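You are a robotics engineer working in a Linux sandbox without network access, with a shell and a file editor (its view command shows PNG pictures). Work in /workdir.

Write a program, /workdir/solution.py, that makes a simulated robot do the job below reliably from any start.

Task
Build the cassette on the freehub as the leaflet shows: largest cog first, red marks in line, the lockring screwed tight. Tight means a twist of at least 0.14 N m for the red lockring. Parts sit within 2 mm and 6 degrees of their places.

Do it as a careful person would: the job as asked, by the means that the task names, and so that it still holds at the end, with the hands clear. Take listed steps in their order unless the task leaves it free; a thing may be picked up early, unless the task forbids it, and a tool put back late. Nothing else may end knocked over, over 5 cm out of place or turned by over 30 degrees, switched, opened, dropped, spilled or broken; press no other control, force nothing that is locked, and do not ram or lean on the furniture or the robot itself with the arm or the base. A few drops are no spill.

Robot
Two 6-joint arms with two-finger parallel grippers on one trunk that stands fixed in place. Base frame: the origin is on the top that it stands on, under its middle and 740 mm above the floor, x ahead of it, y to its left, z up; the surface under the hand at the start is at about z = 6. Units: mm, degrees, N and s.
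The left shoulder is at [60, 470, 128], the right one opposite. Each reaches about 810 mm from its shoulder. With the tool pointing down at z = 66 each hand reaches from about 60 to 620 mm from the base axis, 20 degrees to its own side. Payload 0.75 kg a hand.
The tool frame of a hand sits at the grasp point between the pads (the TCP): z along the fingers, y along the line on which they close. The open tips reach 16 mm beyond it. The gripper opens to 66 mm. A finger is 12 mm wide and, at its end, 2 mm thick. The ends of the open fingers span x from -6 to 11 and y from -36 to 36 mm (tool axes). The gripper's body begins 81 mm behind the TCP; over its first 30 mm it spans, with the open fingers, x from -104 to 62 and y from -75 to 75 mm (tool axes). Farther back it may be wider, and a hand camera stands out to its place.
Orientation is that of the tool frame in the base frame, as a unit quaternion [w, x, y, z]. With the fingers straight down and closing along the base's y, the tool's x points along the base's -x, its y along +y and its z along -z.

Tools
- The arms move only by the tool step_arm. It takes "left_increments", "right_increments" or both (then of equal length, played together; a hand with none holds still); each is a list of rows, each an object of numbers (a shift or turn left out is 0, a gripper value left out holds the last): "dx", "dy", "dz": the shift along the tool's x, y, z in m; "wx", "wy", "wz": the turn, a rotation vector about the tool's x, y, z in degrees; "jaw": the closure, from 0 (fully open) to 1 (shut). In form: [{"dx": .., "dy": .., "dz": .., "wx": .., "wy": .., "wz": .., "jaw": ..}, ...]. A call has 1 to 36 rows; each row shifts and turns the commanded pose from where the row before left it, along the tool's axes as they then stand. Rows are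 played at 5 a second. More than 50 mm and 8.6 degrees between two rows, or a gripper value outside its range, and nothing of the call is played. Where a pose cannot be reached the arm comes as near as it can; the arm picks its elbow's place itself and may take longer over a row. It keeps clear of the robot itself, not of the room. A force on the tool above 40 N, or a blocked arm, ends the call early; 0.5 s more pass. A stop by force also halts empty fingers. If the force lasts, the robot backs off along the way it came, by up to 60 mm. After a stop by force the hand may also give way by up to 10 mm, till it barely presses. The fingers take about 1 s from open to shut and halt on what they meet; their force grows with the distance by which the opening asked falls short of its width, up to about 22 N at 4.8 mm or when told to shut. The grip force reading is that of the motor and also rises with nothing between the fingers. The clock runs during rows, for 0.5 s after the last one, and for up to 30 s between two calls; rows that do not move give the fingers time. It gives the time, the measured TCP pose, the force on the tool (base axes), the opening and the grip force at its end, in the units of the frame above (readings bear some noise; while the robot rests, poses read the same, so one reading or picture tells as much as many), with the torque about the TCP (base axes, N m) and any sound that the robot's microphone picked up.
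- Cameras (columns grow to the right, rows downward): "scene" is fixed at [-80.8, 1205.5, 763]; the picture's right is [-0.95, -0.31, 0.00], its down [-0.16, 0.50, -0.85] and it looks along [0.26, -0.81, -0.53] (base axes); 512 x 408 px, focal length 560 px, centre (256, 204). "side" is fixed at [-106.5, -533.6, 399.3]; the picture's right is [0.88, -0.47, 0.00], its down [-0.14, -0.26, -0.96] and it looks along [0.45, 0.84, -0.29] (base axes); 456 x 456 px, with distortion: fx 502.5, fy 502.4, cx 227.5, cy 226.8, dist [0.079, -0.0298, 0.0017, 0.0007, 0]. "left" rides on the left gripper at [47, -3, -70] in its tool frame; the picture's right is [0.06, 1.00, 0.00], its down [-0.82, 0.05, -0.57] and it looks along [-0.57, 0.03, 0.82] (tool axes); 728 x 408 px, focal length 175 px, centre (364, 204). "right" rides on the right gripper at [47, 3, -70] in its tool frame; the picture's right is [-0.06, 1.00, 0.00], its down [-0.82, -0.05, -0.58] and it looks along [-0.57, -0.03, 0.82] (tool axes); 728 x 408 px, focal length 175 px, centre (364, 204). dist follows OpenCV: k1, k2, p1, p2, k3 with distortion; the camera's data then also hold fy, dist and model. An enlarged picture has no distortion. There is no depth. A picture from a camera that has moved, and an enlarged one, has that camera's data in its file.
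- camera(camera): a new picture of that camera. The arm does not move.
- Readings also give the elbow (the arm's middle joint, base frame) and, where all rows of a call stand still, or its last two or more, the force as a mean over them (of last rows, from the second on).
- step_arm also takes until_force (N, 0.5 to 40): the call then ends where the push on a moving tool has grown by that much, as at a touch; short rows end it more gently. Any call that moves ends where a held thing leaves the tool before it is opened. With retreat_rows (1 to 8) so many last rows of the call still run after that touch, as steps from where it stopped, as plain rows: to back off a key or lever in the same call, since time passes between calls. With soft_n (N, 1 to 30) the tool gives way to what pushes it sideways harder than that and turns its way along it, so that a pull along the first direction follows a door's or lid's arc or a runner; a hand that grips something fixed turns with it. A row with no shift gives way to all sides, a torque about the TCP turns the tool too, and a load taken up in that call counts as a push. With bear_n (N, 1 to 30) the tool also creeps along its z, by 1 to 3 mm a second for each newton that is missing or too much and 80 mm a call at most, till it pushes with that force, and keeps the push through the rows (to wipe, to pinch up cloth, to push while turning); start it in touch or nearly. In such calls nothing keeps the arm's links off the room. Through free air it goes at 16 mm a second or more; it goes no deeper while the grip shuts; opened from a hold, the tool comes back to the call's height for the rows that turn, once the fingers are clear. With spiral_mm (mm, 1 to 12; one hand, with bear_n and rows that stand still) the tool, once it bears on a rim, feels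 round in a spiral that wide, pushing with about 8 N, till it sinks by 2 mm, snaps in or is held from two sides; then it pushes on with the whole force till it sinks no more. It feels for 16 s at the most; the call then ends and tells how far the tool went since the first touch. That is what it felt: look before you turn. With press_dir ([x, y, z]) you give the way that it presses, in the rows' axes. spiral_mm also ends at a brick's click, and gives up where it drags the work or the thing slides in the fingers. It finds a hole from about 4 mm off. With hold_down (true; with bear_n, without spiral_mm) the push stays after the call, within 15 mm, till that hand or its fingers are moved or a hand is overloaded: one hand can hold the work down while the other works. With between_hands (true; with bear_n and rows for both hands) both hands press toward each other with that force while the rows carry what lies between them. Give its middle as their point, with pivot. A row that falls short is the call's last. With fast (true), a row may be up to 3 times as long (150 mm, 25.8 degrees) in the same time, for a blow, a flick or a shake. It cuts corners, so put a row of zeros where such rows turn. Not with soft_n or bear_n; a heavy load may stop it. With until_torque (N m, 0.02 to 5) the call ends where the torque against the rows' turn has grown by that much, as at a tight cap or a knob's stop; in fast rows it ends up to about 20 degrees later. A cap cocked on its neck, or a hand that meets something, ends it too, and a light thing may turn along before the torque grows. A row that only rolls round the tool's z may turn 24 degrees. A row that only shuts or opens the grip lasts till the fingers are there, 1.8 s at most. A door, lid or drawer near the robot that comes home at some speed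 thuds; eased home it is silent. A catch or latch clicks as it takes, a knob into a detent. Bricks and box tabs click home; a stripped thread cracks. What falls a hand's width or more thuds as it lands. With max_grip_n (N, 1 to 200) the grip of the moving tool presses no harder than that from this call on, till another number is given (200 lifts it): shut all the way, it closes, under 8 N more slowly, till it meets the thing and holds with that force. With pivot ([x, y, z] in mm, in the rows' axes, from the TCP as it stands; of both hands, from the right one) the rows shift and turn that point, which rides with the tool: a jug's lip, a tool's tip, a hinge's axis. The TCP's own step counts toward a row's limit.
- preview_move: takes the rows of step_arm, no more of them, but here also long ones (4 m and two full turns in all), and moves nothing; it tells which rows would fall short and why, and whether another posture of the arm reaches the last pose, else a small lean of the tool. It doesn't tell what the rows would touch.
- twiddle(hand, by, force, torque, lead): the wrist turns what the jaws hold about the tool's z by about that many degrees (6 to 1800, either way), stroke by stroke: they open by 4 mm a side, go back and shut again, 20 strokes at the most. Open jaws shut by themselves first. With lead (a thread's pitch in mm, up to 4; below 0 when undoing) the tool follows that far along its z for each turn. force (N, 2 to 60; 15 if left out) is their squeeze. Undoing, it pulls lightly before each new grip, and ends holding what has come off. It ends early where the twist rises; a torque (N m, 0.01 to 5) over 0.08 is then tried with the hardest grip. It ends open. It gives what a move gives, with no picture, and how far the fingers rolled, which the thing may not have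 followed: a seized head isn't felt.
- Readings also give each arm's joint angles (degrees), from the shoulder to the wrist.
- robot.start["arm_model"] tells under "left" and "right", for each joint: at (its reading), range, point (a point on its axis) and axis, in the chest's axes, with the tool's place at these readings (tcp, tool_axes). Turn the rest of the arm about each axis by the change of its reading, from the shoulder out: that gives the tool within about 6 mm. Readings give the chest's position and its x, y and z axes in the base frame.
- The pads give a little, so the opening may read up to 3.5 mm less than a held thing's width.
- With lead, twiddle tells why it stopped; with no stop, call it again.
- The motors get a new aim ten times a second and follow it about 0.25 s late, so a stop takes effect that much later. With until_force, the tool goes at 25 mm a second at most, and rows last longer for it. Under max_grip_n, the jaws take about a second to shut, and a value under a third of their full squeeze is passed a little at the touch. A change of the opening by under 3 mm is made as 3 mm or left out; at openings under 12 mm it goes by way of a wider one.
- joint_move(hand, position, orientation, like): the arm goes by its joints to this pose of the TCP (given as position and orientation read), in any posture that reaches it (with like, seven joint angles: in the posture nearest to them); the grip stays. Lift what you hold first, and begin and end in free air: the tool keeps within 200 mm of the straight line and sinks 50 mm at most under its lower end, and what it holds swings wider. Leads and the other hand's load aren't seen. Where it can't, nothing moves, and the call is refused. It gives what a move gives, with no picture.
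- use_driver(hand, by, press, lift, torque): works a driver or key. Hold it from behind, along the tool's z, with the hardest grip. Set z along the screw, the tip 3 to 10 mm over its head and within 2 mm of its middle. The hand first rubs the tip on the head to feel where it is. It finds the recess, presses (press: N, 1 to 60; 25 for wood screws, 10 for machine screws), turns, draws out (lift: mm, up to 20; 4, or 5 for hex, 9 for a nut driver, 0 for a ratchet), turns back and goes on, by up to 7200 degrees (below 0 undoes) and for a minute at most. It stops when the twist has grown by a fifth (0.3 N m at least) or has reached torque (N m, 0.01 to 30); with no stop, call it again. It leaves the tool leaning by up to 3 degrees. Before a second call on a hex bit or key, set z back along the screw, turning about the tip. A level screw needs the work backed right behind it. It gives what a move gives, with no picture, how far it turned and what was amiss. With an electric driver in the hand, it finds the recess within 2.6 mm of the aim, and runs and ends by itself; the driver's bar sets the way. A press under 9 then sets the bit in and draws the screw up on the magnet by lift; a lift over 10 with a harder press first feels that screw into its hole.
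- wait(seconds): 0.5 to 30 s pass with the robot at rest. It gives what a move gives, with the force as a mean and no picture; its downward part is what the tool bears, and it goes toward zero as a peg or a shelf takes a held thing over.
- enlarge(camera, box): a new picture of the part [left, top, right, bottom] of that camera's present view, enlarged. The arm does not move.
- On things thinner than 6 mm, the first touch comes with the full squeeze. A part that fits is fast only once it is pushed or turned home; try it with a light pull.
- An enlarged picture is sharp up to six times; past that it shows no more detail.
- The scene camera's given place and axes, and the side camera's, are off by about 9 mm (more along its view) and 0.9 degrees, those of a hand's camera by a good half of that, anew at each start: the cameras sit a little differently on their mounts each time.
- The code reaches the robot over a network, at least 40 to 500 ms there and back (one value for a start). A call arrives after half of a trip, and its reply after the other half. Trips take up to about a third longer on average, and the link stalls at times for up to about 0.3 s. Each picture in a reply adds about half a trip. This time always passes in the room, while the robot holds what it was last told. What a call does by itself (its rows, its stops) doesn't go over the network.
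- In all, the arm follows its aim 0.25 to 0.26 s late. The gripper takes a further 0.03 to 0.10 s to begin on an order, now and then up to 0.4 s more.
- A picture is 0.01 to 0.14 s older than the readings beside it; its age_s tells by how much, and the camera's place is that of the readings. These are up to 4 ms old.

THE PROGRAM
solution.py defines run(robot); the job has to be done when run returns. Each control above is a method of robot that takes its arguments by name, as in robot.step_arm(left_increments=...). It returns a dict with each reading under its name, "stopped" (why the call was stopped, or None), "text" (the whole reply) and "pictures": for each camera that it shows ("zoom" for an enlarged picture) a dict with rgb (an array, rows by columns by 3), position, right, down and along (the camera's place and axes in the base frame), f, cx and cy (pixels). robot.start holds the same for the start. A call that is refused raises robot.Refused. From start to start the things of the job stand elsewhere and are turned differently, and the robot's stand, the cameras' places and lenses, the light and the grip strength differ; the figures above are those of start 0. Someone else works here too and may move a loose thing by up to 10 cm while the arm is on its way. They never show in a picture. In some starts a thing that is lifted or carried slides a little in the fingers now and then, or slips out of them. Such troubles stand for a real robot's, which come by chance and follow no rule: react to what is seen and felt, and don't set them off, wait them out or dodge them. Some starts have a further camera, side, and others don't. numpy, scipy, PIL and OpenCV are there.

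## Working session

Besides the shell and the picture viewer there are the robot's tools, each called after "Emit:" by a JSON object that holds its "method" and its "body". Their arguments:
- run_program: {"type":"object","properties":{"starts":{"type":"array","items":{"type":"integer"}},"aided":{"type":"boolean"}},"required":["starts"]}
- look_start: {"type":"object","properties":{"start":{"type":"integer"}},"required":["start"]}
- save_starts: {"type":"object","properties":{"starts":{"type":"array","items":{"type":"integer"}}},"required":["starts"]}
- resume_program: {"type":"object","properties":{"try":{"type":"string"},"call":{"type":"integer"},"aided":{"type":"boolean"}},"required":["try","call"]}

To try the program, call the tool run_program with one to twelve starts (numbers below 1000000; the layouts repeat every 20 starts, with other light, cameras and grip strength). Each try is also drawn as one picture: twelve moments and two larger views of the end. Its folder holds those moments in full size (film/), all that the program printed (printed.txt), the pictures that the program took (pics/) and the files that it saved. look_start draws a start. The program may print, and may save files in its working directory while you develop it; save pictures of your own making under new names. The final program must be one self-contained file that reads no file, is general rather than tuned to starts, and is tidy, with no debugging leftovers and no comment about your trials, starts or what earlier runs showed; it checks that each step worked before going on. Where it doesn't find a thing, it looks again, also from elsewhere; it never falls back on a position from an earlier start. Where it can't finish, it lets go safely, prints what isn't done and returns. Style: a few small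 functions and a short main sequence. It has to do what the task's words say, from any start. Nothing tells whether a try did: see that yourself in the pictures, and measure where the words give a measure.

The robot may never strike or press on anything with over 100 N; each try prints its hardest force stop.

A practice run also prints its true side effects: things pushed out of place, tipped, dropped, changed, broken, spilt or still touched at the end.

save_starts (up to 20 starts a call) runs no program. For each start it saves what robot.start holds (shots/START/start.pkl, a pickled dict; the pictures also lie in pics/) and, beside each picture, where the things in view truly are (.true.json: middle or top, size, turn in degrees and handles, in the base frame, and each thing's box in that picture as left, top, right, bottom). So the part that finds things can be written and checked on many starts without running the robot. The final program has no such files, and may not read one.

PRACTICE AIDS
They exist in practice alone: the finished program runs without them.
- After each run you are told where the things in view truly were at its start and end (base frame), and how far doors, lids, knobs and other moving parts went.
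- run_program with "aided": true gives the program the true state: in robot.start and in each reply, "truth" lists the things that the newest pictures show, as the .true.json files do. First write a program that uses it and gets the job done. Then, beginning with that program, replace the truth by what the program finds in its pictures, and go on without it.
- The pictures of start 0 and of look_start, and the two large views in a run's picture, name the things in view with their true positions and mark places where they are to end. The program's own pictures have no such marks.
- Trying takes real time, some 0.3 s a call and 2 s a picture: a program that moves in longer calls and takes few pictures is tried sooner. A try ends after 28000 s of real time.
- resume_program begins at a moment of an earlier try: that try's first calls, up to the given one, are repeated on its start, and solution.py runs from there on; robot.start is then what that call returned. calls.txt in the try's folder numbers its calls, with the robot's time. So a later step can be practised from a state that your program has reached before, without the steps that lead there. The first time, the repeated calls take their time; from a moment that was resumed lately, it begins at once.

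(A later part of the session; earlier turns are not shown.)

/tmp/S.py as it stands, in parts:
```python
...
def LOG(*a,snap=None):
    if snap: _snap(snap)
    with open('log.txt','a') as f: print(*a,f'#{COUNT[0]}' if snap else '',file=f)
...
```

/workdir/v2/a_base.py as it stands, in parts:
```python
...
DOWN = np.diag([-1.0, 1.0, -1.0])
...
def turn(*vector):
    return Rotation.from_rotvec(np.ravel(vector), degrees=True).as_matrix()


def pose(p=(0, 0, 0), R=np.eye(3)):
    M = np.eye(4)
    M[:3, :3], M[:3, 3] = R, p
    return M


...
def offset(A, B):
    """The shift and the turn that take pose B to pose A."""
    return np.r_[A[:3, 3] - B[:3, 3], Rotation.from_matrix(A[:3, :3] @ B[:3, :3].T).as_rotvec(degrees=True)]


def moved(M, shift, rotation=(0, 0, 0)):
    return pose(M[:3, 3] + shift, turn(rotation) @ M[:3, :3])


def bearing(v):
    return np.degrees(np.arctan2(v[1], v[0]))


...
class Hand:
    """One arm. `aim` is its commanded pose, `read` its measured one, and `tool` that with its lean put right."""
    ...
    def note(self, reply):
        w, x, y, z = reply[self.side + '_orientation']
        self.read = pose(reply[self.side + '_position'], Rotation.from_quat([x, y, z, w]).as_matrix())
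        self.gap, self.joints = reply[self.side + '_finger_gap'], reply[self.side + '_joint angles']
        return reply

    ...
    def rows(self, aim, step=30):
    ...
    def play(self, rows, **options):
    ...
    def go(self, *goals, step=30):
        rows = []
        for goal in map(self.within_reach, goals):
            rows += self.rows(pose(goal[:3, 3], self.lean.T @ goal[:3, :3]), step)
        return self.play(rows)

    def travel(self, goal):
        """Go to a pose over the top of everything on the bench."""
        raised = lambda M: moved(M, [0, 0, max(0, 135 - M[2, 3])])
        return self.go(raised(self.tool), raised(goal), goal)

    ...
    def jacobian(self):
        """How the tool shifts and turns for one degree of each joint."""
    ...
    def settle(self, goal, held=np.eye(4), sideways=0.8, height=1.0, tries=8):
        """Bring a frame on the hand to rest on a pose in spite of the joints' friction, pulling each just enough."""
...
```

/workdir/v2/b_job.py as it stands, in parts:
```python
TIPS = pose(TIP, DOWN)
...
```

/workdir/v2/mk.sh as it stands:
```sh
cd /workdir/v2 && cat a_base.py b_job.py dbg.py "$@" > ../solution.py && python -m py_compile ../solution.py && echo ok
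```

View /workdir/view/out.png

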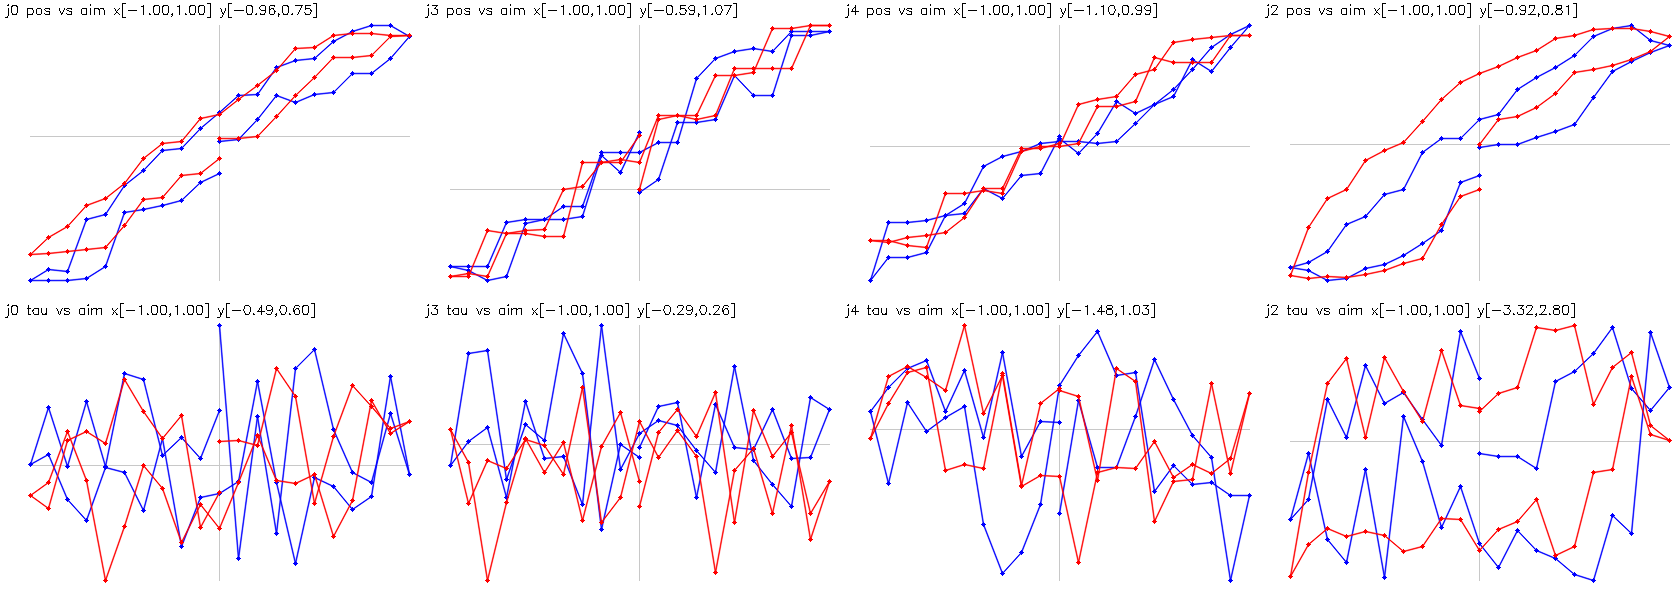

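```bash
cd /workdir && cat > v2/x1.py <<'EOF'

def joint_load(h):
    r = h.reply
    return -np.degrees(h.jacobian().T @ np.r_[np.array(r['left_wrist_force']) / 1000, np.radians(r['left_wrist_torque'])])

def c_old(h, goal, held):
    return h.settle(goal, held, 0.2, 1.2, 40)

def c_force(h, goal, held, gt=2.0, tol=0.2, trace=None):
    h.settle(goal, held, 1.0, 1.0, 6)
    for k in range(34):
        miss, F = offset(goal, h.tool @ held), np.array(h.reply['left_wrist_force'])
        out = (h.read[:3, 3] - h.shoulder) * [1, 1, 0]; out /= norm(out)
        B = np.array([out, np.cross([0, 0, 1], out), [0, 0, 1]])
        m, f = B @ miss[:3], B @ F
        if trace is not None: trace.append(np.r_[m, f])
        if norm(miss[:2]) < tol and abs(f[0]) < 4: return True
        want = np.clip(np.array([8, gt, 1]) * m, [-6, -3, -2], [6, 3, 2])
        h.play(h.rows(moved(h.aim, B.T @ ((want + f) / [3.5, 4, 3]))) + [{'dx': 0.0}] * 3)

def c_mix(h, goal, held, tol=0.2, trace=None, joint=3, inc=0.12):
    h.settle(goal, held, 1.0, 1.0, 6)
    for k in range(34):
        miss, F, J = offset(goal, h.tool @ held), np.array(h.reply['left_wrist_force']), h.jacobian()
        out = (h.read[:3, 3] - h.shoulder) * [1, 1, 0]; out /= norm(out)
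        B = np.array([out, np.cross([0, 0, 1], out), [0, 0, 1]])
        m, f = B @ miss[:3], B @ F
        if trace is not None: trace.append(np.r_[m, f])
        if norm(miss[:2]) < tol and abs(f[0]) < 4: return True
        want = np.clip(np.array([8, 0, 1]) * m, [-6, -3, -2], [6, 3, 2])
        d = np.r_[B.T @ ((want + f) / [3.5, 1e9, 3]), 0, 0, 0]
        if abs(m[1]) > 0.15:
            d += J[:, joint] * inc * np.sign(J[:3, joint] @ B[1] * m[1])
        h.play(h.rows(moved(h.aim, d[:3], d[3:])) + [{'dx': 0.0}] * 3)

def run(robot):
    left, right = Hand(robot, 'left'), Hand(robot, 'right')
    right.travel(pose([300, -330, 260], DOWN))
    h = left; rng = np.random.default_rng(0)
    held = TIPS @ pose([0, 22, 0])
    for name, c in (('old', c_old), ('force', c_force), ('mix3', c_mix), ('mix0', lambda *a, **k: c_mix(*a, joint=0, inc=0.06, **k))):
        res = []
        for i in range(6):
            G = pose([310 + rng.normal(), 215 + rng.normal(), 95])
            h.go(moved(G, [rng.normal() * 30, rng.normal() * 30, 40]) @ inv(held), moved(G, [0, 0, 20]) @ inv(held))
            h.settle(moved(G, [1, -2, 10]), held, 1, 2, 4)
            c0 = CALLS[0]; tr = []
            ok = c(h, G, held) if name == 'old' else c(h, G, held, trace=tr)
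            n = CALLS[0] - c0; m0 = offset(G, h.tool @ held)
            h.note(robot.wait(seconds=0.5)); m1 = offset(G, h.tool @ held)
            res.append(f'{n}:{norm(m0[:2]):.2f}>{norm(m1[:2]):.2f},z{m1[2]:.1f},t{norm(m1[3:]):.1f}')
            if tr: LOG('   ', name, ' '.join(f'({t[0]:.1f},{t[1]:.1f}|{t[3]:.0f},{t[4]:.1f})' for t in tr))
        LOG(name, '  '.join(res))
EOF
sh v2/mk.sh x1.py
```

```text
ok
```

Emit:
{"method": "run_program", "body": {"starts": [0,1]}}

```text
start 0: the program ran to its end; ended at 916 s after 615 calls; force stops 0; side effects: none; picture: runs/028_start0/film.png
truly, at the start (base frame, mm): gold base shim middle [295.0, 30.0, 21.0], turned -90.0 degrees; nineteen-tooth cog middle [245.0, 355.0, 21.0], turned -98.0 degrees; black cog spacer middle [225.0, 100.0, 21.0], turned -90.0 degrees; eighteen-tooth cog middle [455.0, 145.0, 21.0], turned -91.0 degrees; black cog spacer middle [225.0, 30.0, 21.0], turned -90.0 degrees; seventeen-tooth cog middle [350.0, 465.0, 21.0], turned -84.0 degrees; black cog spacer middle [225.0, -40.0, 21.0], turned -90.0 degrees; sixteen-tooth cog middle [455.0, 355.0, 21.0], turned -94.0 degrees; black cog spacer middle [295.0, 100.0, 21.0], turned -90.0 degrees; fifteen-tooth cog middle [455.0, 45.0, 21.0], turned -87.0 degrees; black cog spacer middle [295.0, -40.0, 21.0], turned -90.0 degrees; fourteen-tooth cog middle [455.0, 465.0, 21.0], turned -97.0 degrees; black cog spacer middle [365.0, 100.0, 21.0], turned -90.0 degrees; thirteen-tooth cog middle [245.0, 465.0, 21.0], turned -90.0 degrees; black cog spacer middle [365.0, 30.0, 21.0], turned -90.0 degrees; twelve-tooth cog middle [350.0, 355.0, 21.0], turned -83.0 degrees
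truly, at the end (base frame, mm): gold base shim middle [295.0, 30.0, 21.0], turned -90.0 degrees; nineteen-tooth cog middle [245.0, 355.0, 21.0], turned -98.0 degrees; black cog spacer middle [225.0, 100.0, 21.0], turned -90.0 degrees; eighteen-tooth cog middle [455.0, 145.0, 21.0], turned -91.0 degrees; black cog spacer middle [225.0, 30.0, 21.0], turned -90.0 degrees; seventeen-tooth cog middle [350.0, 465.0, 21.0], turned -84.0 degrees; black cog spacer middle [225.0, -40.0, 21.0], turned -90.0 degrees; sixteen-tooth cog middle [455.0, 355.0, 21.0], turned -94.0 degrees; black cog spacer middle [295.0, 100.0, 21.0], turned -90.0 degrees; fifteen-tooth cog middle [455.0, 45.0, 21.0], turned -87.0 degrees; black cog spacer middle [295.0, -40.0, 21.0], turned -90.0 degrees; fourteen-tooth cog middle [455.0, 465.0, 21.0], turned -97.0 degrees; black cog spacer middle [365.0, 100.0, 21.0], turned -90.0 degrees; thirteen-tooth cog middle [245.0, 465.0, 21.0], turned -90.0 degrees; black cog spacer middle [365.0, 30.0, 21.0], turned -90.0 degrees; twelve-tooth cog middle [350.0, 355.0, 21.0], turned -83.0 degrees

start 1: the program ran to its end; ended at 849 s after 566 calls; force stops 0; side effects: none; picture: runs/028_start1/film.png
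truly, at the start (base frame, mm): gold base shim middle [295.0, -20.0, 21.0], turned -90.0 degrees; nineteen-tooth cog middle [245.0, 305.0, 21.0], turned -98.0 degrees; black cog spacer middle [225.0, 50.0, 21.0], turned -90.0 degrees; eighteen-tooth cog middle [455.0, 95.0, 21.0], turned -91.0 degrees; black cog spacer middle [225.0, -20.0, 21.0], turned -90.0 degrees; seventeen-tooth cog middle [350.0, 415.0, 21.0], turned -84.0 degrees; black cog spacer middle [225.0, -90.0, 21.0], turned -90.0 degrees; sixteen-tooth cog middle [455.0, 305.0, 21.0], turned -94.0 degrees; black cog spacer middle [295.0, 50.0, 21.0], turned -90.0 degrees; fifteen-tooth cog middle [455.0, -5.0, 21.0], turned -87.0 degrees; black cog spacer middle [295.0, -90.0, 21.0], turned -90.0 degrees; fourteen-tooth cog middle [455.0, 415.0, 21.0], turned -97.0 degrees; black cog spacer middle [365.0, 50.0, 21.0], turned -90.0 degrees; thirteen-tooth cog middle [245.0, 415.0, 21.0], turned -90.0 degrees; black cog spacer middle [365.0, -20.0, 21.0], turned -90.0 degrees; twelve-tooth cog middle [350.0, 305.0, 21.0], turned -83.0 degrees
truly, at the end (base frame, mm): gold base shim middle [295.0, -20.0, 21.0], turned -90.0 degrees; nineteen-tooth cog middle [245.0, 305.0, 21.0], turned -98.0 degrees; black cog spacer middle [225.0, 50.0, 21.0], turned -90.0 degrees; eighteen-tooth cog middle [455.0, 95.0, 21.0], turned -91.0 degrees; black cog spacer middle [225.0, -20.0, 21.0], turned -90.0 degrees; seventeen-tooth cog middle [350.0, 415.0, 21.0], turned -84.0 degrees; black cog spacer middle [225.0, -90.0, 21.0], turned -90.0 degrees; sixteen-tooth cog middle [455.0, 305.0, 21.0], turned -94.0 degrees; black cog spacer middle [295.0, 50.0, 21.0], turned -90.0 degrees; fifteen-tooth cog middle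 [455.0, -5.0, 21.0], turned -87.0 degrees; black cog spacer middle [295.0, -90.0, 21.0], turned -90.0 degrees; fourteen-tooth cog middle [455.0, 415.0, 21.0], turned -97.0 degrees; black cog spacer middle [365.0, 50.0, 21.0], turned -90.0 degrees; thirteen-tooth cog middle [245.0, 415.0, 21.0], turned -90.0 degrees; black cog spacer middle [365.0, -20.0, 21.0], turned -90.0 degrees; twelve-tooth cog middle [350.0, 305.0, 21.0], turned -83.0 degrees
```

```bash
cd /workdir; grep -hv '^   ' runs/028_start*/log.txt; grep -h '^   ' runs/028_start1/log.txt | cut -c1-330
```

```text
old 2:0.13>0.16,z0.3,t0.2  20:0.12>0.37,z-0.5,t0.5  14:0.14>0.20,z-0.2,t0.2  2:0.17>0.23,z0.7,t0.2  6:0.17>0.10,z1.2,t0.3  16:0.16>0.16,z-0.6,t0.6 
force 4:0.10>0.24,z0.1,t0.2  27:0.15>0.15,z0.1,t0.6  24:0.16>0.16,z-0.0,t0.4  17:0.18>0.08,z0.3,t0.2  29:0.16>0.30,z0.3,t0.8  19:0.12>0.12,z0.1,t0.4 
mix3 36:0.19>0.19,z0.5,t0.7  36:0.13>0.07,z0.4,t0.5  35:0.11>0.03,z0.1,t0.9  35:0.16>0.16,z0.2,t0.7  37:0.24>0.31,z0.4,t0.6  35:1.26>1.24,z0.4,t0.6 
mix0 7:0.14>0.24,z0.6,t0.4  21:0.11>0.11,z0.5,t0.4  29:0.14>0.14,z0.2,t0.4  23:0.15>0.12,z0.5,t0.4  30:0.14>0.22,z0.3,t0.7  18:0.03>0.09,z1.0,t0.6 
old 40:0.76>0.76,z0.1,t0.3  2:0.07>0.27,z-0.4,t0.2  40:0.52>0.45,z-1.3,t0.4  12:0.19>0.18,z-0.3,t0.4  8:0.16>0.11,z-0.4,t0.3  3:0.16>0.12,z0.9,t0.1 
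force 27:0.15>0.18,z0.2,t0.1  18:0.07>0.07,z0.1,t0.5  4:0.17>0.17,z0.9,t0.0  4:0.16>0.26,z0.4,t0.2  21:0.14>0.14,z0.5,t0.4  15:0.20>0.20,z0.6,t0.3 
mix3 33:0.19>0.10,z-0.1,t0.2  18:0.12>0.11,z0.3,t0.3  33:0.04>0.10,z0.0,t0.3  12:0.05>0.10,z-0.1,t0.3  17:0.17>0.19,z-0.4,t0.4  18:0.07>0.22,z-0.3,t0.3 
mix0 31:0.12>0.12,z0.4,t0.4  32:0.17>0.22,z0.5,t0.7  21:0.12>0.03,z-0.1,t0.6  39:0.46>0.36,z-0.2,t0.9  3:0.12>0.35,z0.2,t0.2  20:0.15>0.15,z0.3,t0.4 
    force (-0.1,0.6|2,-0.1) (-0.0,0.6|-4,-0.3) (0.3,0.4|2,-0.9) (0.6,0.3|-2,-1.2) (1.1,0.3|-7,0.1) (0.9,0.2|-6,-0.4) (0.9,0.1|-3,-0.5) (0.7,0.1|-8,0.1) (0.6,0.1|-7,0.2) (0.4,-0.1|-3,-0.5) (0.4,-0.1|-4,-0.3) (0.4,-0.1|-5,-0.3) (0.4,-0.1|1,0.0) (0.4,-0.1|-5,-0.8) (0.3,-0.2|-5,-0.6) (0.3,-0.2|1,0.5) (0.3,-0.2|-4,-0.5) (0.3,-0.2|0,-
    force (0.3,0.1|-5,-0.7) (0.2,0.0|-5,-0.1) (0.1,0.0|-4,-0.2) (0.5,-0.0|5,0.1) (0.5,-0.2|-8,-0.1) (0.4,-0.2|1,-0.2) (0.5,-0.2|-10,0.0) (0.3,-0.2|-3,0.2) (0.3,-0.2|-5,0.9) (0.3,-0.2|6,-0.4) (0.3,-0.2|-8,0.6) (0.3,-0.2|1,0.1) (0.2,-0.1|-4,-0.1) (0.3,-0.0|0,1.3) (0.3,-0.0|-3,0.1) (0.2,0.0|-4,0.4) (0.1,0.0|-2,-0.4) 
    force (-0.4,-0.0|3,-0.8) (-0.2,-0.0|-3,0.2) (-0.1,-0.2|3,0.3) 
    force (-0.1,-0.0|-4,-0.1) (0.1,-0.1|1,-0.0) 
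    force (-0.7,-0.5|-0,1.0) (0.3,-0.4|6,0.2) (1.8,0.1|-7,1.2) (1.5,0.2|-6,0.4) (1.4,0.2|-2,0.2) (1.2,0.2|-7,-0.4) (1.2,0.3|-6,-0.3) (1.0,0.2|-6,-0.3) (0.9,0.2|-6,0.0) (0.7,0.2|-8,-0.0) (0.6,0.2|-2,-1.2) (0.6,0.2|-2,-0.7) (0.2,0.3|-5,-0.1) (0.1,0.3|-3,-0.2) (0.2,0.2|0,-0.1) (0.3,0.2|1,0.3) (0.2,0.3|-5,0.2) (0.2,0.2|-3,0.7) (0.2,
    force (0.1,0.4|0,1.5) (0.1,0.4|-7,-0.9) (0.2,0.3|3,0.2) (0.5,0.3|-3,-1.0) (0.5,0.3|-6,-0.6) (0.5,0.3|0,0.6) (0.4,0.2|-4,-0.5) (0.4,0.3|-4,-0.6) (0.3,0.2|-4,-0.3) (0.3,0.2|1,-0.2) (0.3,0.2|-5,-0.3) (0.2,0.1|-3,-0.7) (0.2,0.1|1,-0.0) (0.2,-0.1|-1,-0.4) 
    mix3 (0.4,0.3|1,-0.5) (0.6,-1.4|-3,0.1) (0.6,-1.2|-4,-0.1) (0.4,0.2|-8,-0.6) (0.3,0.1|-2,0.2) (0.3,0.2|-2,-1.1) (0.1,-1.0|1,0.5) (0.5,0.2|-4,0.4) (0.4,0.2|-4,0.9) (0.3,0.2|2,0.6) (0.6,-1.4|-9,-0.3) (0.5,-1.4|-2,0.1) (0.4,-0.4|-2,-0.6) (0.3,-0.4|-5,-0.2) (0.2,-0.3|-2,-0.2) (0.1,-0.3|-2,0.6) (-0.1,1.1|2,-0.6) (0.0,1.1|4,-0.1) 
    mix3 (0.1,-0.3|1,-0.5) (0.2,-0.3|-3,0.1) (0.2,0.6|-3,0.6) (0.3,0.6|2,0.7) (1.1,0.9|-8,0.5) (0.9,0.9|-4,-0.5) (0.8,0.8|-4,-0.7) (0.8,0.8|-8,-0.7) (0.5,-1.1|-3,-0.4) (0.4,-1.2|-5,0.3) (0.4,-1.1|-4,0.3) (0.4,-0.1|2,-0.5) (0.2,-0.2|-6,-0.7) (0.2,-0.2|-2,0.4) (0.2,-0.2|4,-0.3) (0.0,-0.1|-7,0.2) (0.0,-0.1|1,-0.3) 
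    mix3 (-0.4,0.3|2,0.8) (-0.3,0.4|0,0.8) (-0.0,0.3|-1,-0.9) (0.3,0.3|6,0.0) (0.5,0.2|-6,-0.4) (0.3,-1.5|-8,1.1) (0.3,-1.5|1,0.5) (0.3,-0.7|1,0.6) (0.3,0.6|-1,-0.7) (0.3,0.6|-2,-0.3) (0.1,0.6|-7,0.8) (0.1,0.5|3,-0.5) (-0.0,-1.4|-3,1.0) (-0.0,-1.4|0,0.7) (0.1,-0.4|0,0.6) (0.3,0.8|-3,-0.1) (0.3,0.8|-2,-0.3) (0.1,0.5|-3,-0.7) (0.2
    mix3 (-0.3,-0.6|3,0.1) (-0.2,-0.6|2,0.3) (-0.1,-0.7|1,-0.1) (0.3,0.6|2,0.8) (0.2,0.7|-7,0.3) (0.1,0.7|-2,-0.1) (-0.0,-1.2|-2,0.4) (0.0,-1.2|0,0.9) (-0.0,0.0|3,0.3) 
    mix3 (-0.9,0.1|3,0.3) (0.1,0.3|4,0.9) (0.4,0.3|-2,-0.3) (0.4,0.2|-5,-0.7) (0.5,-1.7|3,-0.5) (0.5,-1.7|-3,0.1) (0.3,-1.7|-4,0.5) (1.2,0.1|-6,-0.1) (1.0,0.1|-6,-0.4) (0.7,0.0|-9,0.3) (0.7,0.0|2,1.1) (-0.5,-0.1|-10,0.4) (0.9,0.1|6,-0.1) (-0.1,-0.1|-9,-0.3) (-0.1,-0.2|4,-0.2) 
    mix3 (0.1,-1.0|-0,0.7) (0.2,-1.0|2,0.0) (0.4,0.3|-9,-0.9) (0.4,0.3|-1,-0.3) (0.4,0.2|-3,-0.1) (0.3,-1.4|3,0.6) (0.2,-1.4|-5,-0.0) (0.3,-1.5|5,0.8) (1.0,-0.0|-7,-0.2) (0.7,-0.1|-6,-0.1) (0.6,-0.1|-3,0.7) (0.4,-0.0|-8,-0.1) (0.3,-0.1|-2,-0.6) (0.2,0.0|-4,0.8) (0.1,0.0|2,0.1) 
    mix0 (-0.9,0.1|4,-0.2) (-0.6,0.1|2,0.9) (-0.2,0.1|6,-0.7) (0.7,-0.1|-3,-0.7) (0.7,0.0|-9,0.9) (0.6,-0.1|0,-0.1) (0.6,-0.1|-6,0.7) (0.5,-0.1|-4,0.4) (0.5,-0.1|-4,0.2) (0.5,-0.1|1,0.5) (0.5,-0.1|-4,0.0) (0.3,-0.1|-3,0.4) (0.3,-0.2|-5,0.0) (0.3,-0.2|-2,0.7) (0.3,-0.1|-1,-0.1) (0.3,-0.0|-3,-0.3) (0.1,-0.0|-5,0.3) (0.3,-0.0|4,0.4
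    mix0 (-0.6,0.4|3,0.8) (-0.5,0.4|2,1.0) (0.2,0.4|-2,-0.1) (0.4,0.4|-1,-0.6) (0.5,0.3|-2,-0.8) (0.4,0.3|-6,-1.2) (0.4,0.3|-1,0.2) (0.5,0.2|-6,0.2) (0.4,0.1|0,-0.1) (0.4,0.1|-5,-0.6) (0.4,0.1|-5,0.0) (0.5,0.0|-6,-0.4) (0.6,-0.0|1,-0.4) (0.9,-0.6|-3,-0.3) (0.7,-0.6|-10,-0.2) (0.5,-0.7|-9,-0.4) (0.5,-0.7|0,-0.8) (0.5,-0.6|-5,0.6)
    mix0 (-0.1,-0.5|-0,-0.1) (0.0,-0.5|-0,0.5) (0.5,-0.5|-0,0.6) (0.8,0.2|-5,1.5) (0.7,0.3|-5,0.6) (0.6,0.3|-5,-0.5) (0.4,0.2|-1,0.2) (0.4,0.2|-3,-0.4) (0.2,0.2|-8,-0.7) (0.4,-0.5|1,-0.5) (0.5,-0.6|-0,-1.3) (0.4,-0.7|-5,0.4) (0.3,-0.7|-4,0.3) (0.3,-0.7|-0,-0.1) (0.4,-0.7|-0,1.0) (0.3,-0.6|-5,0.8) (0.3,0.1|2,0.7) (0.0,0.2|-10,0.8
    mix0 (0.4,0.4|6,0.1) (-1.7,0.6|-4,-1.2) (-3.0,0.4|9,-0.8) (-2.9,-0.1|9,-0.7) (-2.9,-0.2|-1,-0.4) (-3.3,-0.2|8,-1.2) (-3.2,-0.2|6,-0.8) (-3.0,-0.2|6,-0.1) (-2.9,-0.2|6,0.0) (-2.8,-0.1|1,-0.2) (-2.7,-0.1|7,0.1) (-2.4,-0.3|6,0.4) (-2.2,-0.3|7,0.9) (-2.0,0.4|6,-0.2) (-1.9,0.5|3,0.7) (-1.4,0.5|8,-0.2) (-1.2,0.5|5,0.3) (-1.2,0.4|5
    mix0 (-0.4,0.0|-1,0.1) (0.1,-0.1|2,-0.6) 
    mix0 (-0.6,-0.2|-1,0.2) (-0.4,-0.2|2,0.8) (0.1,-0.2|6,0.5) (0.4,0.6|-3,0.3) (0.4,0.7|-4,-0.1) (0.4,0.7|-3,-0.1) (0.3,0.6|-1,0.3) (0.3,0.6|-6,0.3) (0.3,0.6|1,0.2) (0.3,0.4|-4,-0.5) (0.2,-0.6|-2,-0.2) (0.1,-0.7|-2,0.1) (0.1,-0.7|-1,0.4) (0.2,-0.8|2,0.1) (0.1,-0.7|-4,0.5) (0.1,-0.2|1,0.7) (0.2,-0.1|-4,0.6) (0.2,-0.1|2,1.1) (0.1
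```

```bash
cd /workdir && cat > v2/x1.py <<'EOF'

def c_force(h, goal, held, gain, most, stiff, dwell, tol=0.15, trace=None, pre=(1.0, 1.0, 6)):
    h.settle(goal, held, *pre)
    for k in range(34):
        miss, F = offset(goal, h.tool @ held), np.array(h.reply['left_wrist_force'])
        B = turn(0, 0, bearing(h.read[:3, 3] - h.shoulder))
        m, f = miss[:3] @ B, F @ B
        if trace is not None: trace.append(np.r_[m, f])
        if norm(miss[:2]) < tol: return True
        want = np.clip(np.array(gain) * m, -np.array(most), most)
        h.play(h.rows(moved(h.aim, B @ ((want + f) / stiff))) + [{'dx': 0.0}] * int(2 + dwell * min(1, norm(m[:2]))))

def run(robot):
    left, right = Hand(robot, 'left'), Hand(robot, 'right')
    right.travel(pose([300, -330, 260], DOWN))
    h = left; rng = np.random.default_rng(0)
    held = TIPS @ pose([0, 22, 0])
    for name, args in (('A', ((20, 4, 1), (6, 1.2, 2), (8, 5, 5), 8)), ('B', ((20, 4, 0), (7, 1.5, 2), (12, 7, 8), 8)), ('C', ((25, 5, 0), (5, 1.0, 2), (8, 5, 5), 14))):
        res = []
        for i in range(7):
            G = pose([310 + rng.normal(), 215 + rng.normal(), 95])
            h.go(moved(G, [rng.normal() * 30, rng.normal() * 30, 40]) @ inv(held), moved(G, [0, 0, 20]) @ inv(held))
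            h.settle(moved(G, [1, -2, 10]), held, 1, 2, 4)
            c0 = CALLS[0]; t0 = h.reply['time']; tr = []
            ok = c_force(h, G, held, *args, trace=tr)
            n = CALLS[0] - c0; m0 = offset(G, h.tool @ held); t = h.reply['time'] - t0
            h.note(robot.wait(seconds=0.5)); m1 = offset(G, h.tool @ held)
            res.append(f'{n}/{t:.0f}s:{norm(m0[:2]):.2f}>{norm(m1[:2]):.2f},z{m1[2]:.1f}')
            if tr: LOG('   ', name, ' '.join(f'({t[0]:.1f},{t[1]:.1f}|{t[3]:.0f},{t[4]:.1f})' for t in tr))
        LOG(name, '  '.join(res))
EOF
sh v2/mk.sh x1.py
```

```text
ok
```

Emit:
{"method": "run_program", "body": {"starts": [2,8]}}

```text
start 2: the program ran to its end; ended at 923 s after 405 calls; force stops 0; side effects: none; picture: runs/029_start2/film.png
truly, at the start (base frame, mm): gold base shim middle [295.0, 30.0, 21.0], turned -90.0 degrees; nineteen-tooth cog middle [245.0, 355.0, 21.0], turned -98.0 degrees; black cog spacer middle [225.0, 100.0, 21.0], turned -90.0 degrees; eighteen-tooth cog middle [455.0, 145.0, 21.0], turned -91.0 degrees; black cog spacer middle [225.0, 30.0, 21.0], turned -90.0 degrees; seventeen-tooth cog middle [350.0, 465.0, 21.0], turned -84.0 degrees; black cog spacer middle [225.0, -40.0, 21.0], turned -90.0 degrees; sixteen-tooth cog middle [455.0, 355.0, 21.0], turned -94.0 degrees; black cog spacer middle [295.0, 100.0, 21.0], turned -90.0 degrees; fifteen-tooth cog middle [455.0, 45.0, 21.0], turned -87.0 degrees; black cog spacer middle [295.0, -40.0, 21.0], turned -90.0 degrees; fourteen-tooth cog middle [455.0, 465.0, 21.0], turned -97.0 degrees; black cog spacer middle [365.0, 100.0, 21.0], turned -90.0 degrees; thirteen-tooth cog middle [245.0, 465.0, 21.0], turned -90.0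 degrees; black cog spacer middle [365.0, 30.0, 21.0], turned -90.0 degrees; twelve-tooth cog middle [350.0, 355.0, 21.0], turned -83.0 degrees
truly, at the end (base frame, mm): gold base shim middle [295.0, 30.0, 21.0], turned -90.0 degrees; nineteen-tooth cog middle [245.0, 355.0, 21.0], turned -98.0 degrees; black cog spacer middle [225.0, 100.0, 21.0], turned -90.0 degrees; eighteen-tooth cog middle [455.0, 145.0, 21.0], turned -91.0 degrees; black cog spacer middle [225.0, 30.0, 21.0], turned -90.0 degrees; seventeen-tooth cog middle [350.0, 465.0, 21.0], turned -84.0 degrees; black cog spacer middle [225.0, -40.0, 21.0], turned -90.0 degrees; sixteen-tooth cog middle [455.0, 355.0, 21.0], turned -94.0 degrees; black cog spacer middle [295.0, 100.0, 21.0], turned -90.0 degrees; fifteen-tooth cog middle [455.0, 45.0, 21.0], turned -87.0 degrees; black cog spacer middle [295.0, -40.0, 21.0], turned -90.0 degrees; fourteen-tooth cog middle [455.0, 465.0, 21.0], turned -97.0 degrees; black cog spacer middle [365.0, 100.0, 21.0], turned -90.0 degrees; thirteen-tooth cog middle [245.0, 465.0, 21.0], turned -90.0 degrees; black cog spacer middle [365.0, 30.0, 21.0], turned -90.0 degrees; twelve-tooth cog middle [350.0, 355.0, 21.0], turned -83.0 degrees

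start 8: the program ran to its end; ended at 867 s after 441 calls; force stops 0; side effects: none; picture: runs/029_start8/film.png
truly, at the start (base frame, mm): gold base shim middle [245.0, 30.0, 21.0], turned -90.0 degrees; nineteen-tooth cog middle [195.0, 355.0, 21.0], turned -98.0 degrees; black cog spacer middle [175.0, 100.0, 21.0], turned -90.0 degrees; eighteen-tooth cog middle [405.0, 145.0, 21.0], turned -91.0 degrees; black cog spacer middle [175.0, 30.0, 21.0], turned -90.0 degrees; seventeen-tooth cog middle [300.0, 465.0, 21.0], turned -84.0 degrees; black cog spacer middle [175.0, -40.0, 21.0], turned -90.0 degrees; sixteen-tooth cog middle [405.0, 355.0, 21.0], turned -94.0 degrees; black cog spacer middle [245.0, 100.0, 21.0], turned -90.0 degrees; fifteen-tooth cog middle [405.0, 45.0, 21.0], turned -87.0 degrees; black cog spacer middle [245.0, -40.0, 21.0], turned -90.0 degrees; fourteen-tooth cog middle [405.0, 465.0, 21.0], turned -97.0 degrees; black cog spacer middle [315.0, 100.0, 21.0], turned -90.0 degrees; thirteen-tooth cog middle [195.0, 465.0, 21.0], turned -90.0 degrees; black cog spacer middle [315.0, 30.0, 21.0], turned -90.0 degrees; twelve-tooth cog middle [300.0, 355.0, 21.0], turned -83.0 degrees
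truly, at the end (base frame, mm): gold base shim middle [245.0, 30.0, 21.0], turned -90.0 degrees; nineteen-tooth cog middle [195.0, 355.0, 21.0], turned -98.0 degrees; black cog spacer middle [175.0, 100.0, 21.0], turned -90.0 degrees; eighteen-tooth cog middle [405.0, 145.0, 21.0], turned -91.0 degrees; black cog spacer middle [175.0, 30.0, 21.0], turned -90.0 degrees; seventeen-tooth cog middle [300.0, 465.0, 21.0], turned -84.0 degrees; black cog spacer middle [175.0, -40.0, 21.0], turned -90.0 degrees; sixteen-tooth cog middle [405.0, 355.0, 21.0], turned -94.0 degrees; black cog spacer middle [245.0, 100.0, 21.0], turned -90.0 degrees; fifteen-tooth cog middle [405.0, 45.0, 21.0], turned -87.0 degrees; black cog spacer middle [245.0, -40.0, 21.0], turned -90.0 degrees; fourteen-tooth cog middle [405.0, 465.0, 21.0], turned -97.0 degrees; black cog spacer middle [315.0, 100.0, 21.0], turned -90.0 degrees; thirteen-tooth cog middle [195.0, 465.0, 21.0], turned -90.0 degrees; black cog spacer middle [315.0, 30.0, 21.0], turned -90.0 degrees; twelve-tooth cog middle [300.0, 355.0, 21.0], turned -83.0 degrees
```

```bash
cd /workdir; grep -hv '^   ' runs/029_start*/log.txt; grep -h '^   ' runs/029_start8/log.txt | cut -c1-260
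```

```text
A 9/18s:0.09>0.09,z0.1  14/29s:0.11>0.11,z0.7  14/31s:0.06>0.06,z0.7  14/39s:0.13>0.13,z0.4  19/49s:0.13>0.21,z0.3  16/38s:0.09>0.09,z0.4  12/26s:0.08>0.29,z0.7 
B 18/43s:0.13>0.13,z1.3  24/64s:0.14>0.14,z-1.9  19/40s:0.10>0.10,z1.0  10/19s:0.14>0.17,z1.3  15/38s:0.11>0.02,z0.9  10/20s:0.06>0.04,z0.2  26/54s:0.11>0.11,z-1.1 
C 21/60s:0.12>0.12,z0.3  12/30s:0.11>0.04,z0.0  11/23s:0.11>0.11,z0.5  7/21s:0.14>0.14,z1.1  11/28s:0.14>0.09,z0.8  21/63s:0.15>0.15,z0.7  23/62s:0.12>0.16,z1.0 
A 31/64s:0.08>0.17,z0.4  36/75s:0.71>0.62,z0.2  12/26s:0.12>0.04,z0.5  11/21s:0.09>0.09,z0.6  11/23s:0.12>0.11,z-0.0  5/8s:0.14>0.19,z0.4  34/77s:0.12>0.14,z-0.3 
B 24/44s:0.13>0.10,z0.6  15/35s:0.10>0.15,z1.2  21/38s:0.14>0.14,z-0.3  5/7s:0.13>0.17,z0.3  18/34s:0.08>0.18,z-0.1  15/29s:0.13>0.16,z1.1  3/5s:0.15>0.07,z1.1 
C 9/17s:0.08>0.17,z0.6  7/12s:0.14>0.21,z-0.8  18/44s:0.06>0.08,z0.9  32/88s:0.15>0.25,z1.4  10/25s:0.06>0.06,z-0.2  14/30s:0.10>0.10,z1.5  16/41s:0.10>0.08,z0.7 
    A (0.2,-0.2|2,1.0) (0.5,-0.1|0,0.0) (0.5,-0.1|-3,-1.1) (0.3,-0.2|-7,-0.5) (0.3,-0.2|-2,0.6) (0.2,-0.2|-5,0.8) (0.2,-0.2|-4,-0.4) (0.1,-0.2|-5,0.7) (0.2,-0.2|2,0.3) (0.2,-0.2|-3,-0.0) (0.4,-0.1|-6,-0.3) (0.3,-0.1|-4,-0.7) (0.2,-0.2|-6,0.2) (0.1,-0.3|-3,0.1)
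    A (-0.5,-0.1|-6,-0.1) (-0.3,-0.3|3,-1.0) (0.0,-0.3|3,-0.5) (0.5,-0.2|-0,0.1) (0.6,-0.3|-4,0.5) (0.5,-0.3|-3,0.7) (0.4,-0.3|-5,-0.5) (0.3,-0.3|-5,0.5) (0.2,-0.3|-6,0.5) (0.2,-0.3|-3,0.4) (0.1,-0.4|-3,-0.8) (0.0,-0.3|-4,0.4) (-0.0,0.4|0,0.8) (0.1,0.5|-1,0.8)
    A (-0.6,0.1|-2,-0.3) (-0.1,0.1|4,-0.4) (0.4,0.1|4,-0.3) (1.1,0.2|-2,-0.0) (1.0,0.2|-6,0.2) (0.8,0.1|-7,-1.0) (0.6,0.2|-5,-0.1) (0.6,0.1|-1,0.3) (0.4,0.0|-8,0.1) (0.2,0.1|-7,0.5) (0.0,0.1|-7,0.2) 
    A (-0.9,-0.1|4,0.1) (-0.6,-0.1|3,1.1) (-0.2,-0.2|4,-0.4) (0.1,-0.2|4,-0.9) (0.2,-0.3|-2,0.7) (0.3,-0.2|-7,0.4) (0.3,-0.2|1,0.4) (0.4,-0.1|-0,-1.0) (0.1,-0.1|-6,1.0) (-0.0,-0.1|-2,-0.1) 
    A (-0.1,0.7|3,-1.0) (0.0,0.6|-4,-1.0) (0.2,0.5|1,0.1) (0.4,0.6|-4,-1.0) (0.4,0.6|-2,-0.5) (0.6,0.0|-6,-0.6) (0.5,-0.0|-3,-0.8) (0.5,0.1|-4,-0.1) (0.4,0.1|-5,-0.2) (0.1,-0.1|-9,-0.0) 
    A (0.1,-0.1|3,-0.4) (0.1,0.2|-4,-0.4) (0.1,0.2|-4,0.1) (0.1,0.2|-3,-0.3) (0.1,0.1|-6,0.3) 
    A (0.0,-0.5|5,-0.0) (0.5,-0.6|1,1.0) (0.5,-0.8|-1,-0.3) (0.9,-0.8|-6,0.1) (0.8,-0.8|-3,-0.3) (0.6,-0.5|-4,0.9) (0.4,-0.3|-4,0.2) (0.4,-0.2|-8,0.7) (0.2,-0.2|-1,0.9) (0.0,-0.2|-9,0.8) (0.0,-0.2|-2,0.1) (0.0,-0.2|1,0.0) (0.3,0.7|-3,-0.3) (0.2,0.6|-2,0.6) (0.
    B (-0.4,0.2|-1,-0.8) (0.2,0.0|-0,-0.9) (0.4,0.1|-0,-1.1) (0.5,0.1|-5,0.1) (0.7,-0.1|-9,-0.4) (0.4,-0.1|-8,-0.8) (0.2,-0.1|-7,-0.9) (0.1,-0.2|-5,0.9) (-0.2,-0.3|-5,0.8) (-0.1,-0.2|2,-0.1) (0.0,-0.2|1,0.2) (0.2,-0.2|2,-0.9) (0.3,-0.2|1,-0.1) (0.4,-0.3|-5,0.6
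    B (-0.6,-0.4|-2,-0.1) (-0.3,0.6|-0,-0.3) (0.1,0.5|2,0.4) (0.4,0.5|0,0.2) (0.7,0.5|0,-1.0) (1.1,0.4|-5,0.2) (0.9,0.4|-4,-0.5) (1.0,0.5|-3,-0.7) (0.7,0.5|-7,-0.5) (0.3,0.4|-7,0.4) (0.2,0.4|-6,-0.3) (0.2,0.4|-1,-0.6) (0.2,0.4|-1,-1.4) (0.1,-0.1|-6,-0.3) 
    B (0.1,-0.1|1,0.6) (0.3,-0.2|-4,0.3) (0.3,-0.2|-3,-0.5) (0.3,-0.2|-2,-0.3) (0.3,-0.2|-1,-0.7) (0.3,-0.2|-3,0.4) (0.2,-0.2|-6,-0.5) (0.0,-0.3|-6,0.2) (0.0,-0.3|-2,-0.1) (0.0,-0.3|-4,-0.2) (-0.1,-0.4|-4,0.2) (-0.0,-0.3|-0,1.3) (0.1,-0.3|-1,0.4) (0.3,-0.2|-4,
    B (0.4,-0.4|-10,0.4) (0.1,-0.1|-6,-0.5) 
    B (-0.6,-0.1|5,0.5) (-0.3,-0.2|5,0.1) (0.4,-0.2|3,0.1) (0.5,-0.0|-2,-0.4) (0.6,0.0|-4,-0.4) (0.5,-0.0|-6,-1.4) (0.4,-0.0|-6,0.9) (0.3,0.1|-4,-0.6) (0.3,0.1|-4,-0.2) (0.4,0.1|2,-0.4) (0.3,0.1|-4,-0.2) (0.3,0.1|-3,0.4) (0.2,0.2|-3,0.0) (0.2,0.2|-3,-0.6) (0.1
    B (0.4,-0.3|5,0.2) (0.8,-0.2|3,-0.1) (0.9,-0.2|-2,0.4) (0.7,-0.1|-7,0.1) (0.4,-0.0|-6,0.7) (0.4,-0.0|-2,0.4) (0.4,0.0|-5,0.1) (0.3,0.1|-8,0.3) (0.2,0.1|-4,0.9) (0.3,0.1|-6,0.1) (0.3,0.1|-5,-0.1) (0.2,0.1|-4,0.2) (0.0,0.1|-8,-0.1) 
    B (-0.8,-0.0|2,-0.3) (-0.1,-0.0|4,0.4) 
    C (-0.6,-0.0|9,0.7) (-0.3,-0.1|8,-0.1) (-0.3,-0.2|4,-0.5) (-0.3,-0.2|3,0.3) (-0.0,-0.3|7,-0.0) (0.1,0.0|3,1.2) 
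    C (1.0,-0.1|4,0.3) (0.3,-0.1|-0,0.1) (0.0,0.1|-0,0.5) 
    C (0.7,0.1|2,-0.2) (0.8,0.3|-6,-0.3) (0.6,0.3|-5,0.8) (0.4,-0.5|-8,-0.1) (0.2,-0.4|-6,0.5) (0.0,-0.4|-5,-0.2) (0.1,-0.3|-3,0.2) (0.1,-0.3|-3,0.3) (0.2,-0.3|1,-0.3) (0.2,-0.2|-5,-0.3) (0.0,-0.2|-5,0.1) (0.0,-0.2|-4,0.8) (0.1,-0.3|-0,0.9) (0.1,-0.2|-1,0.5) (
    C (-0.2,0.3|0,-0.6) (-0.0,0.2|-1,0.1) (0.0,0.2|-1,-1.5) (0.0,0.2|-5,0.4) (0.0,0.2|-4,-0.3) (0.3,0.1|-1,-0.5) (0.3,0.1|-2,-0.0) (0.3,0.1|-3,0.4) (0.2,0.1|-5,-0.1) (0.4,0.1|-3,-0.1) (0.4,0.1|-2,-1.1) (0.8,0.0|-6,0.1) (0.6,0.1|-3,1.1) (0.6,0.1|-3,0.0) (0.3,0.
    C (-0.0,-0.7|-7,-0.3) (0.5,-0.7|-6,0.2) (0.4,-0.7|-4,-0.3) (0.1,-0.4|-7,0.1) (0.1,-0.4|-4,0.2) (0.2,-0.4|2,-0.4) (0.3,-0.3|-1,1.0) (0.2,-0.1|-6,0.4) (-0.0,-0.1|-6,0.1) 
    C (0.1,0.6|-9,0.1) (-0.3,0.5|-7,0.3) (0.0,0.5|5,-0.3) (-0.2,-0.2|-1,-1.5) (-0.2,-0.1|2,0.2) (-0.1,-0.2|3,0.0) (0.2,-0.1|6,0.3) (0.5,-0.2|3,0.3) (0.2,-0.2|-6,-0.7) (0.0,-0.2|-3,-0.7) (-0.2,-0.2|-6,0.8) (-0.1,-0.2|1,0.7) (-0.0,-0.1|1,0.2) 
    C (-0.1,-0.5|1,0.1) (0.2,-0.4|-3,0.5) (0.3,-0.3|-3,-0.5) (0.5,-0.2|-8,0.8) (0.6,-0.2|-2,0.4) (0.5,-0.2|-5,0.2) (0.4,-0.1|-4,-1.0) (0.1,0.4|-4,0.6) (-0.0,0.5|-5,-0.0) (0.1,0.5|-1,-0.2) (0.4,0.5|3,-0.0) (0.4,0.5|-1,0.9) (0.2,0.5|-6,0.1) (-0.0,0.1|-4,0.2) 
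```

```bash
cd /workdir && grep -A42 "^15-tooth cog 0" runs/023_start0/log.txt | sed -E 's/ +/ /g; s/\[ /[/g' | cut -c1-170; ls runs/023_start0/*.jpg | sed -n 60,72p
```

```text
15-tooth cog 0 1306.9 1032 
 found [455.41 50.52 22.52 -0.34 -0. 5.19] 1.0 #60
 near [455.91 50.81 21.89 -0.34 -0.24 5.58] 0.99 grip [0.41 -8.99 5.18] 
 near [456.13 50.93 21.59 -0.31 -0.23 5.61] 0.87 grip [0.44 -9.22 5.57] #61
 down False 8.0 [-2.36 2.87 -2.02] [20.0, -22.9, -0.9] 
 STOP left stopped in row 8 (left hand): the force on the tool passed its limit at 40 N (the readings are from after the stop); the commanded pose is now the measured one
 lifted [2.49 -3.98 5.6 -2.69 12.73 -0.54] 0.15 35.9 #62
 no grip 35.9 
15-tooth cog 1 1347.0 1061 
 found [455.51 61.81 21.49 -25.49 -2.07 -4.07] 1.0 #63
 near [456.67 62.84 22.55 -25.41 -2.41 -3.93] 0.79 grip [-2.92 -3.26 -83.75] 
 near [456.67 62.95 22.55 -25.47 -2.77 -3.77] 0.71 grip [-2.65 -3.46 -83.55] #64
 down True 8.0 [-0.52 0.19 0.22] [-15.7, 15.8, -0.7] 
 lifted [3.22 5.84 10.17 -11.54 -7.29 78.63] 0.05 4.8 #65
 no grip 4.8 
 STOP left stopped in row 2 (left hand): the force on the tool passed its limit at 40 N (the readings are from after the stop); the commanded pose is now the measured one
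15-tooth cog 2 1393.3 1083 
 found [433.36 61.66 20.17 -12.31 -17.55 12.83] 0.97 #66
 near [433.55 62.57 21.23 -12.42 -17.5 12.87] 0.89 grip [-0. 0. -5.59] 
 near [433.26 62.4 20.91 -12.49 -17.95 12.9 ] 0.78 grip [-0.13 0.03 -5.57] #67
 down False 8.0 [1.32 -0.18 2.71] [7.9, -8.8, -0.9] 
 lifted [4.84 -0.42 11.55 -12.68 -18.24 16.68] 0.72 60.5 #68
 held [5.19 -0.45 11.08 -11.99 -18.52 16.9 ] 0.69 #69
 hub [309.7 219.41 76.25 0.27 -0.73 2.78] 0.84 miss [-0.2 1.7 4.86 0.31 0.35 -0.12] 1114 
 held [5.06 -0.46 11.47 -13.26 -21.38 16.86] 0.79 
 hub [309.58 219.42 76.02 0.29 -0.66 2.93] 0.75 miss [-0.35 -0.87 -0.45 -1.59 -2.79 -0.36] 1134 #70
 STOP left stopped in row 2 (left hand): the held thing left the tool; the commanded pose is now the measured one [311.8, 216.8, 83.2] 
 held [2.29 -1.94 10.22 -10.16 -11.72 16.25] 0.17 
 hub [310.21 221.93 72.82 0. -0. 2.74] 0.83 
 SEAT 15-tooth cog [-0.03 0.03 -0.26 0.15 0.06 9.26] 0.1 #71
 HUNG [17.42 4.97 -16.43 -6.22 10.31 -4.44] 0.12 #72
15-tooth cog 3 1479.4 1144 
 scan [322.54 208.67 6.14 -3.14 -22.48 -0.18] 0.23 #73
 scan [296.71 239.64 2.02 -13.22 20.74 -9.89] 0.19 #74
 scan [550.82 219.85 4.22 -6.19 21.1 -10.59] 0.14 #75
 scan [346.16 357.09 17.67 -14.62 -6.01 10.21] 0.4 #76
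 scan [262.92 243.19 12.48 6.52 13.98 -8.56] 0.14 #77
 scan [339.64 -155.48 4.11 -14.03 18.65 -9.82] 0.14 #78
 scan [348.96 353.33 16.26 -7.26 13.94 3.95] 0.28 #79
 scan [241.79 -122.59 11.82 6.73 -12.17 -3.06] 0.16 #80
 scan [557.36 -1.32 4.19 6.84 14.08 -5.58] 0.12 #81
FAILED 15-tooth cog 
runs/023_start0/060_found.jpg
runs/023_start0/061_near.jpg
runs/023_start0/062_lifted.jpg
runs/023_start0/063_found.jpg
runs/023_start0/064_near.jpg
runs/023_start0/065_lifted.jpg
runs/023_start0/066_found.jpg
runs/023_start0/067_near.jpg
runs/023_start0/068_lifted.jpg
runs/023_start0/069_held.jpg
runs/023_start0/070_hubtop.jpg
runs/023_start0/071_seat.jpg
runs/023_start0/072_hung.jpg
```

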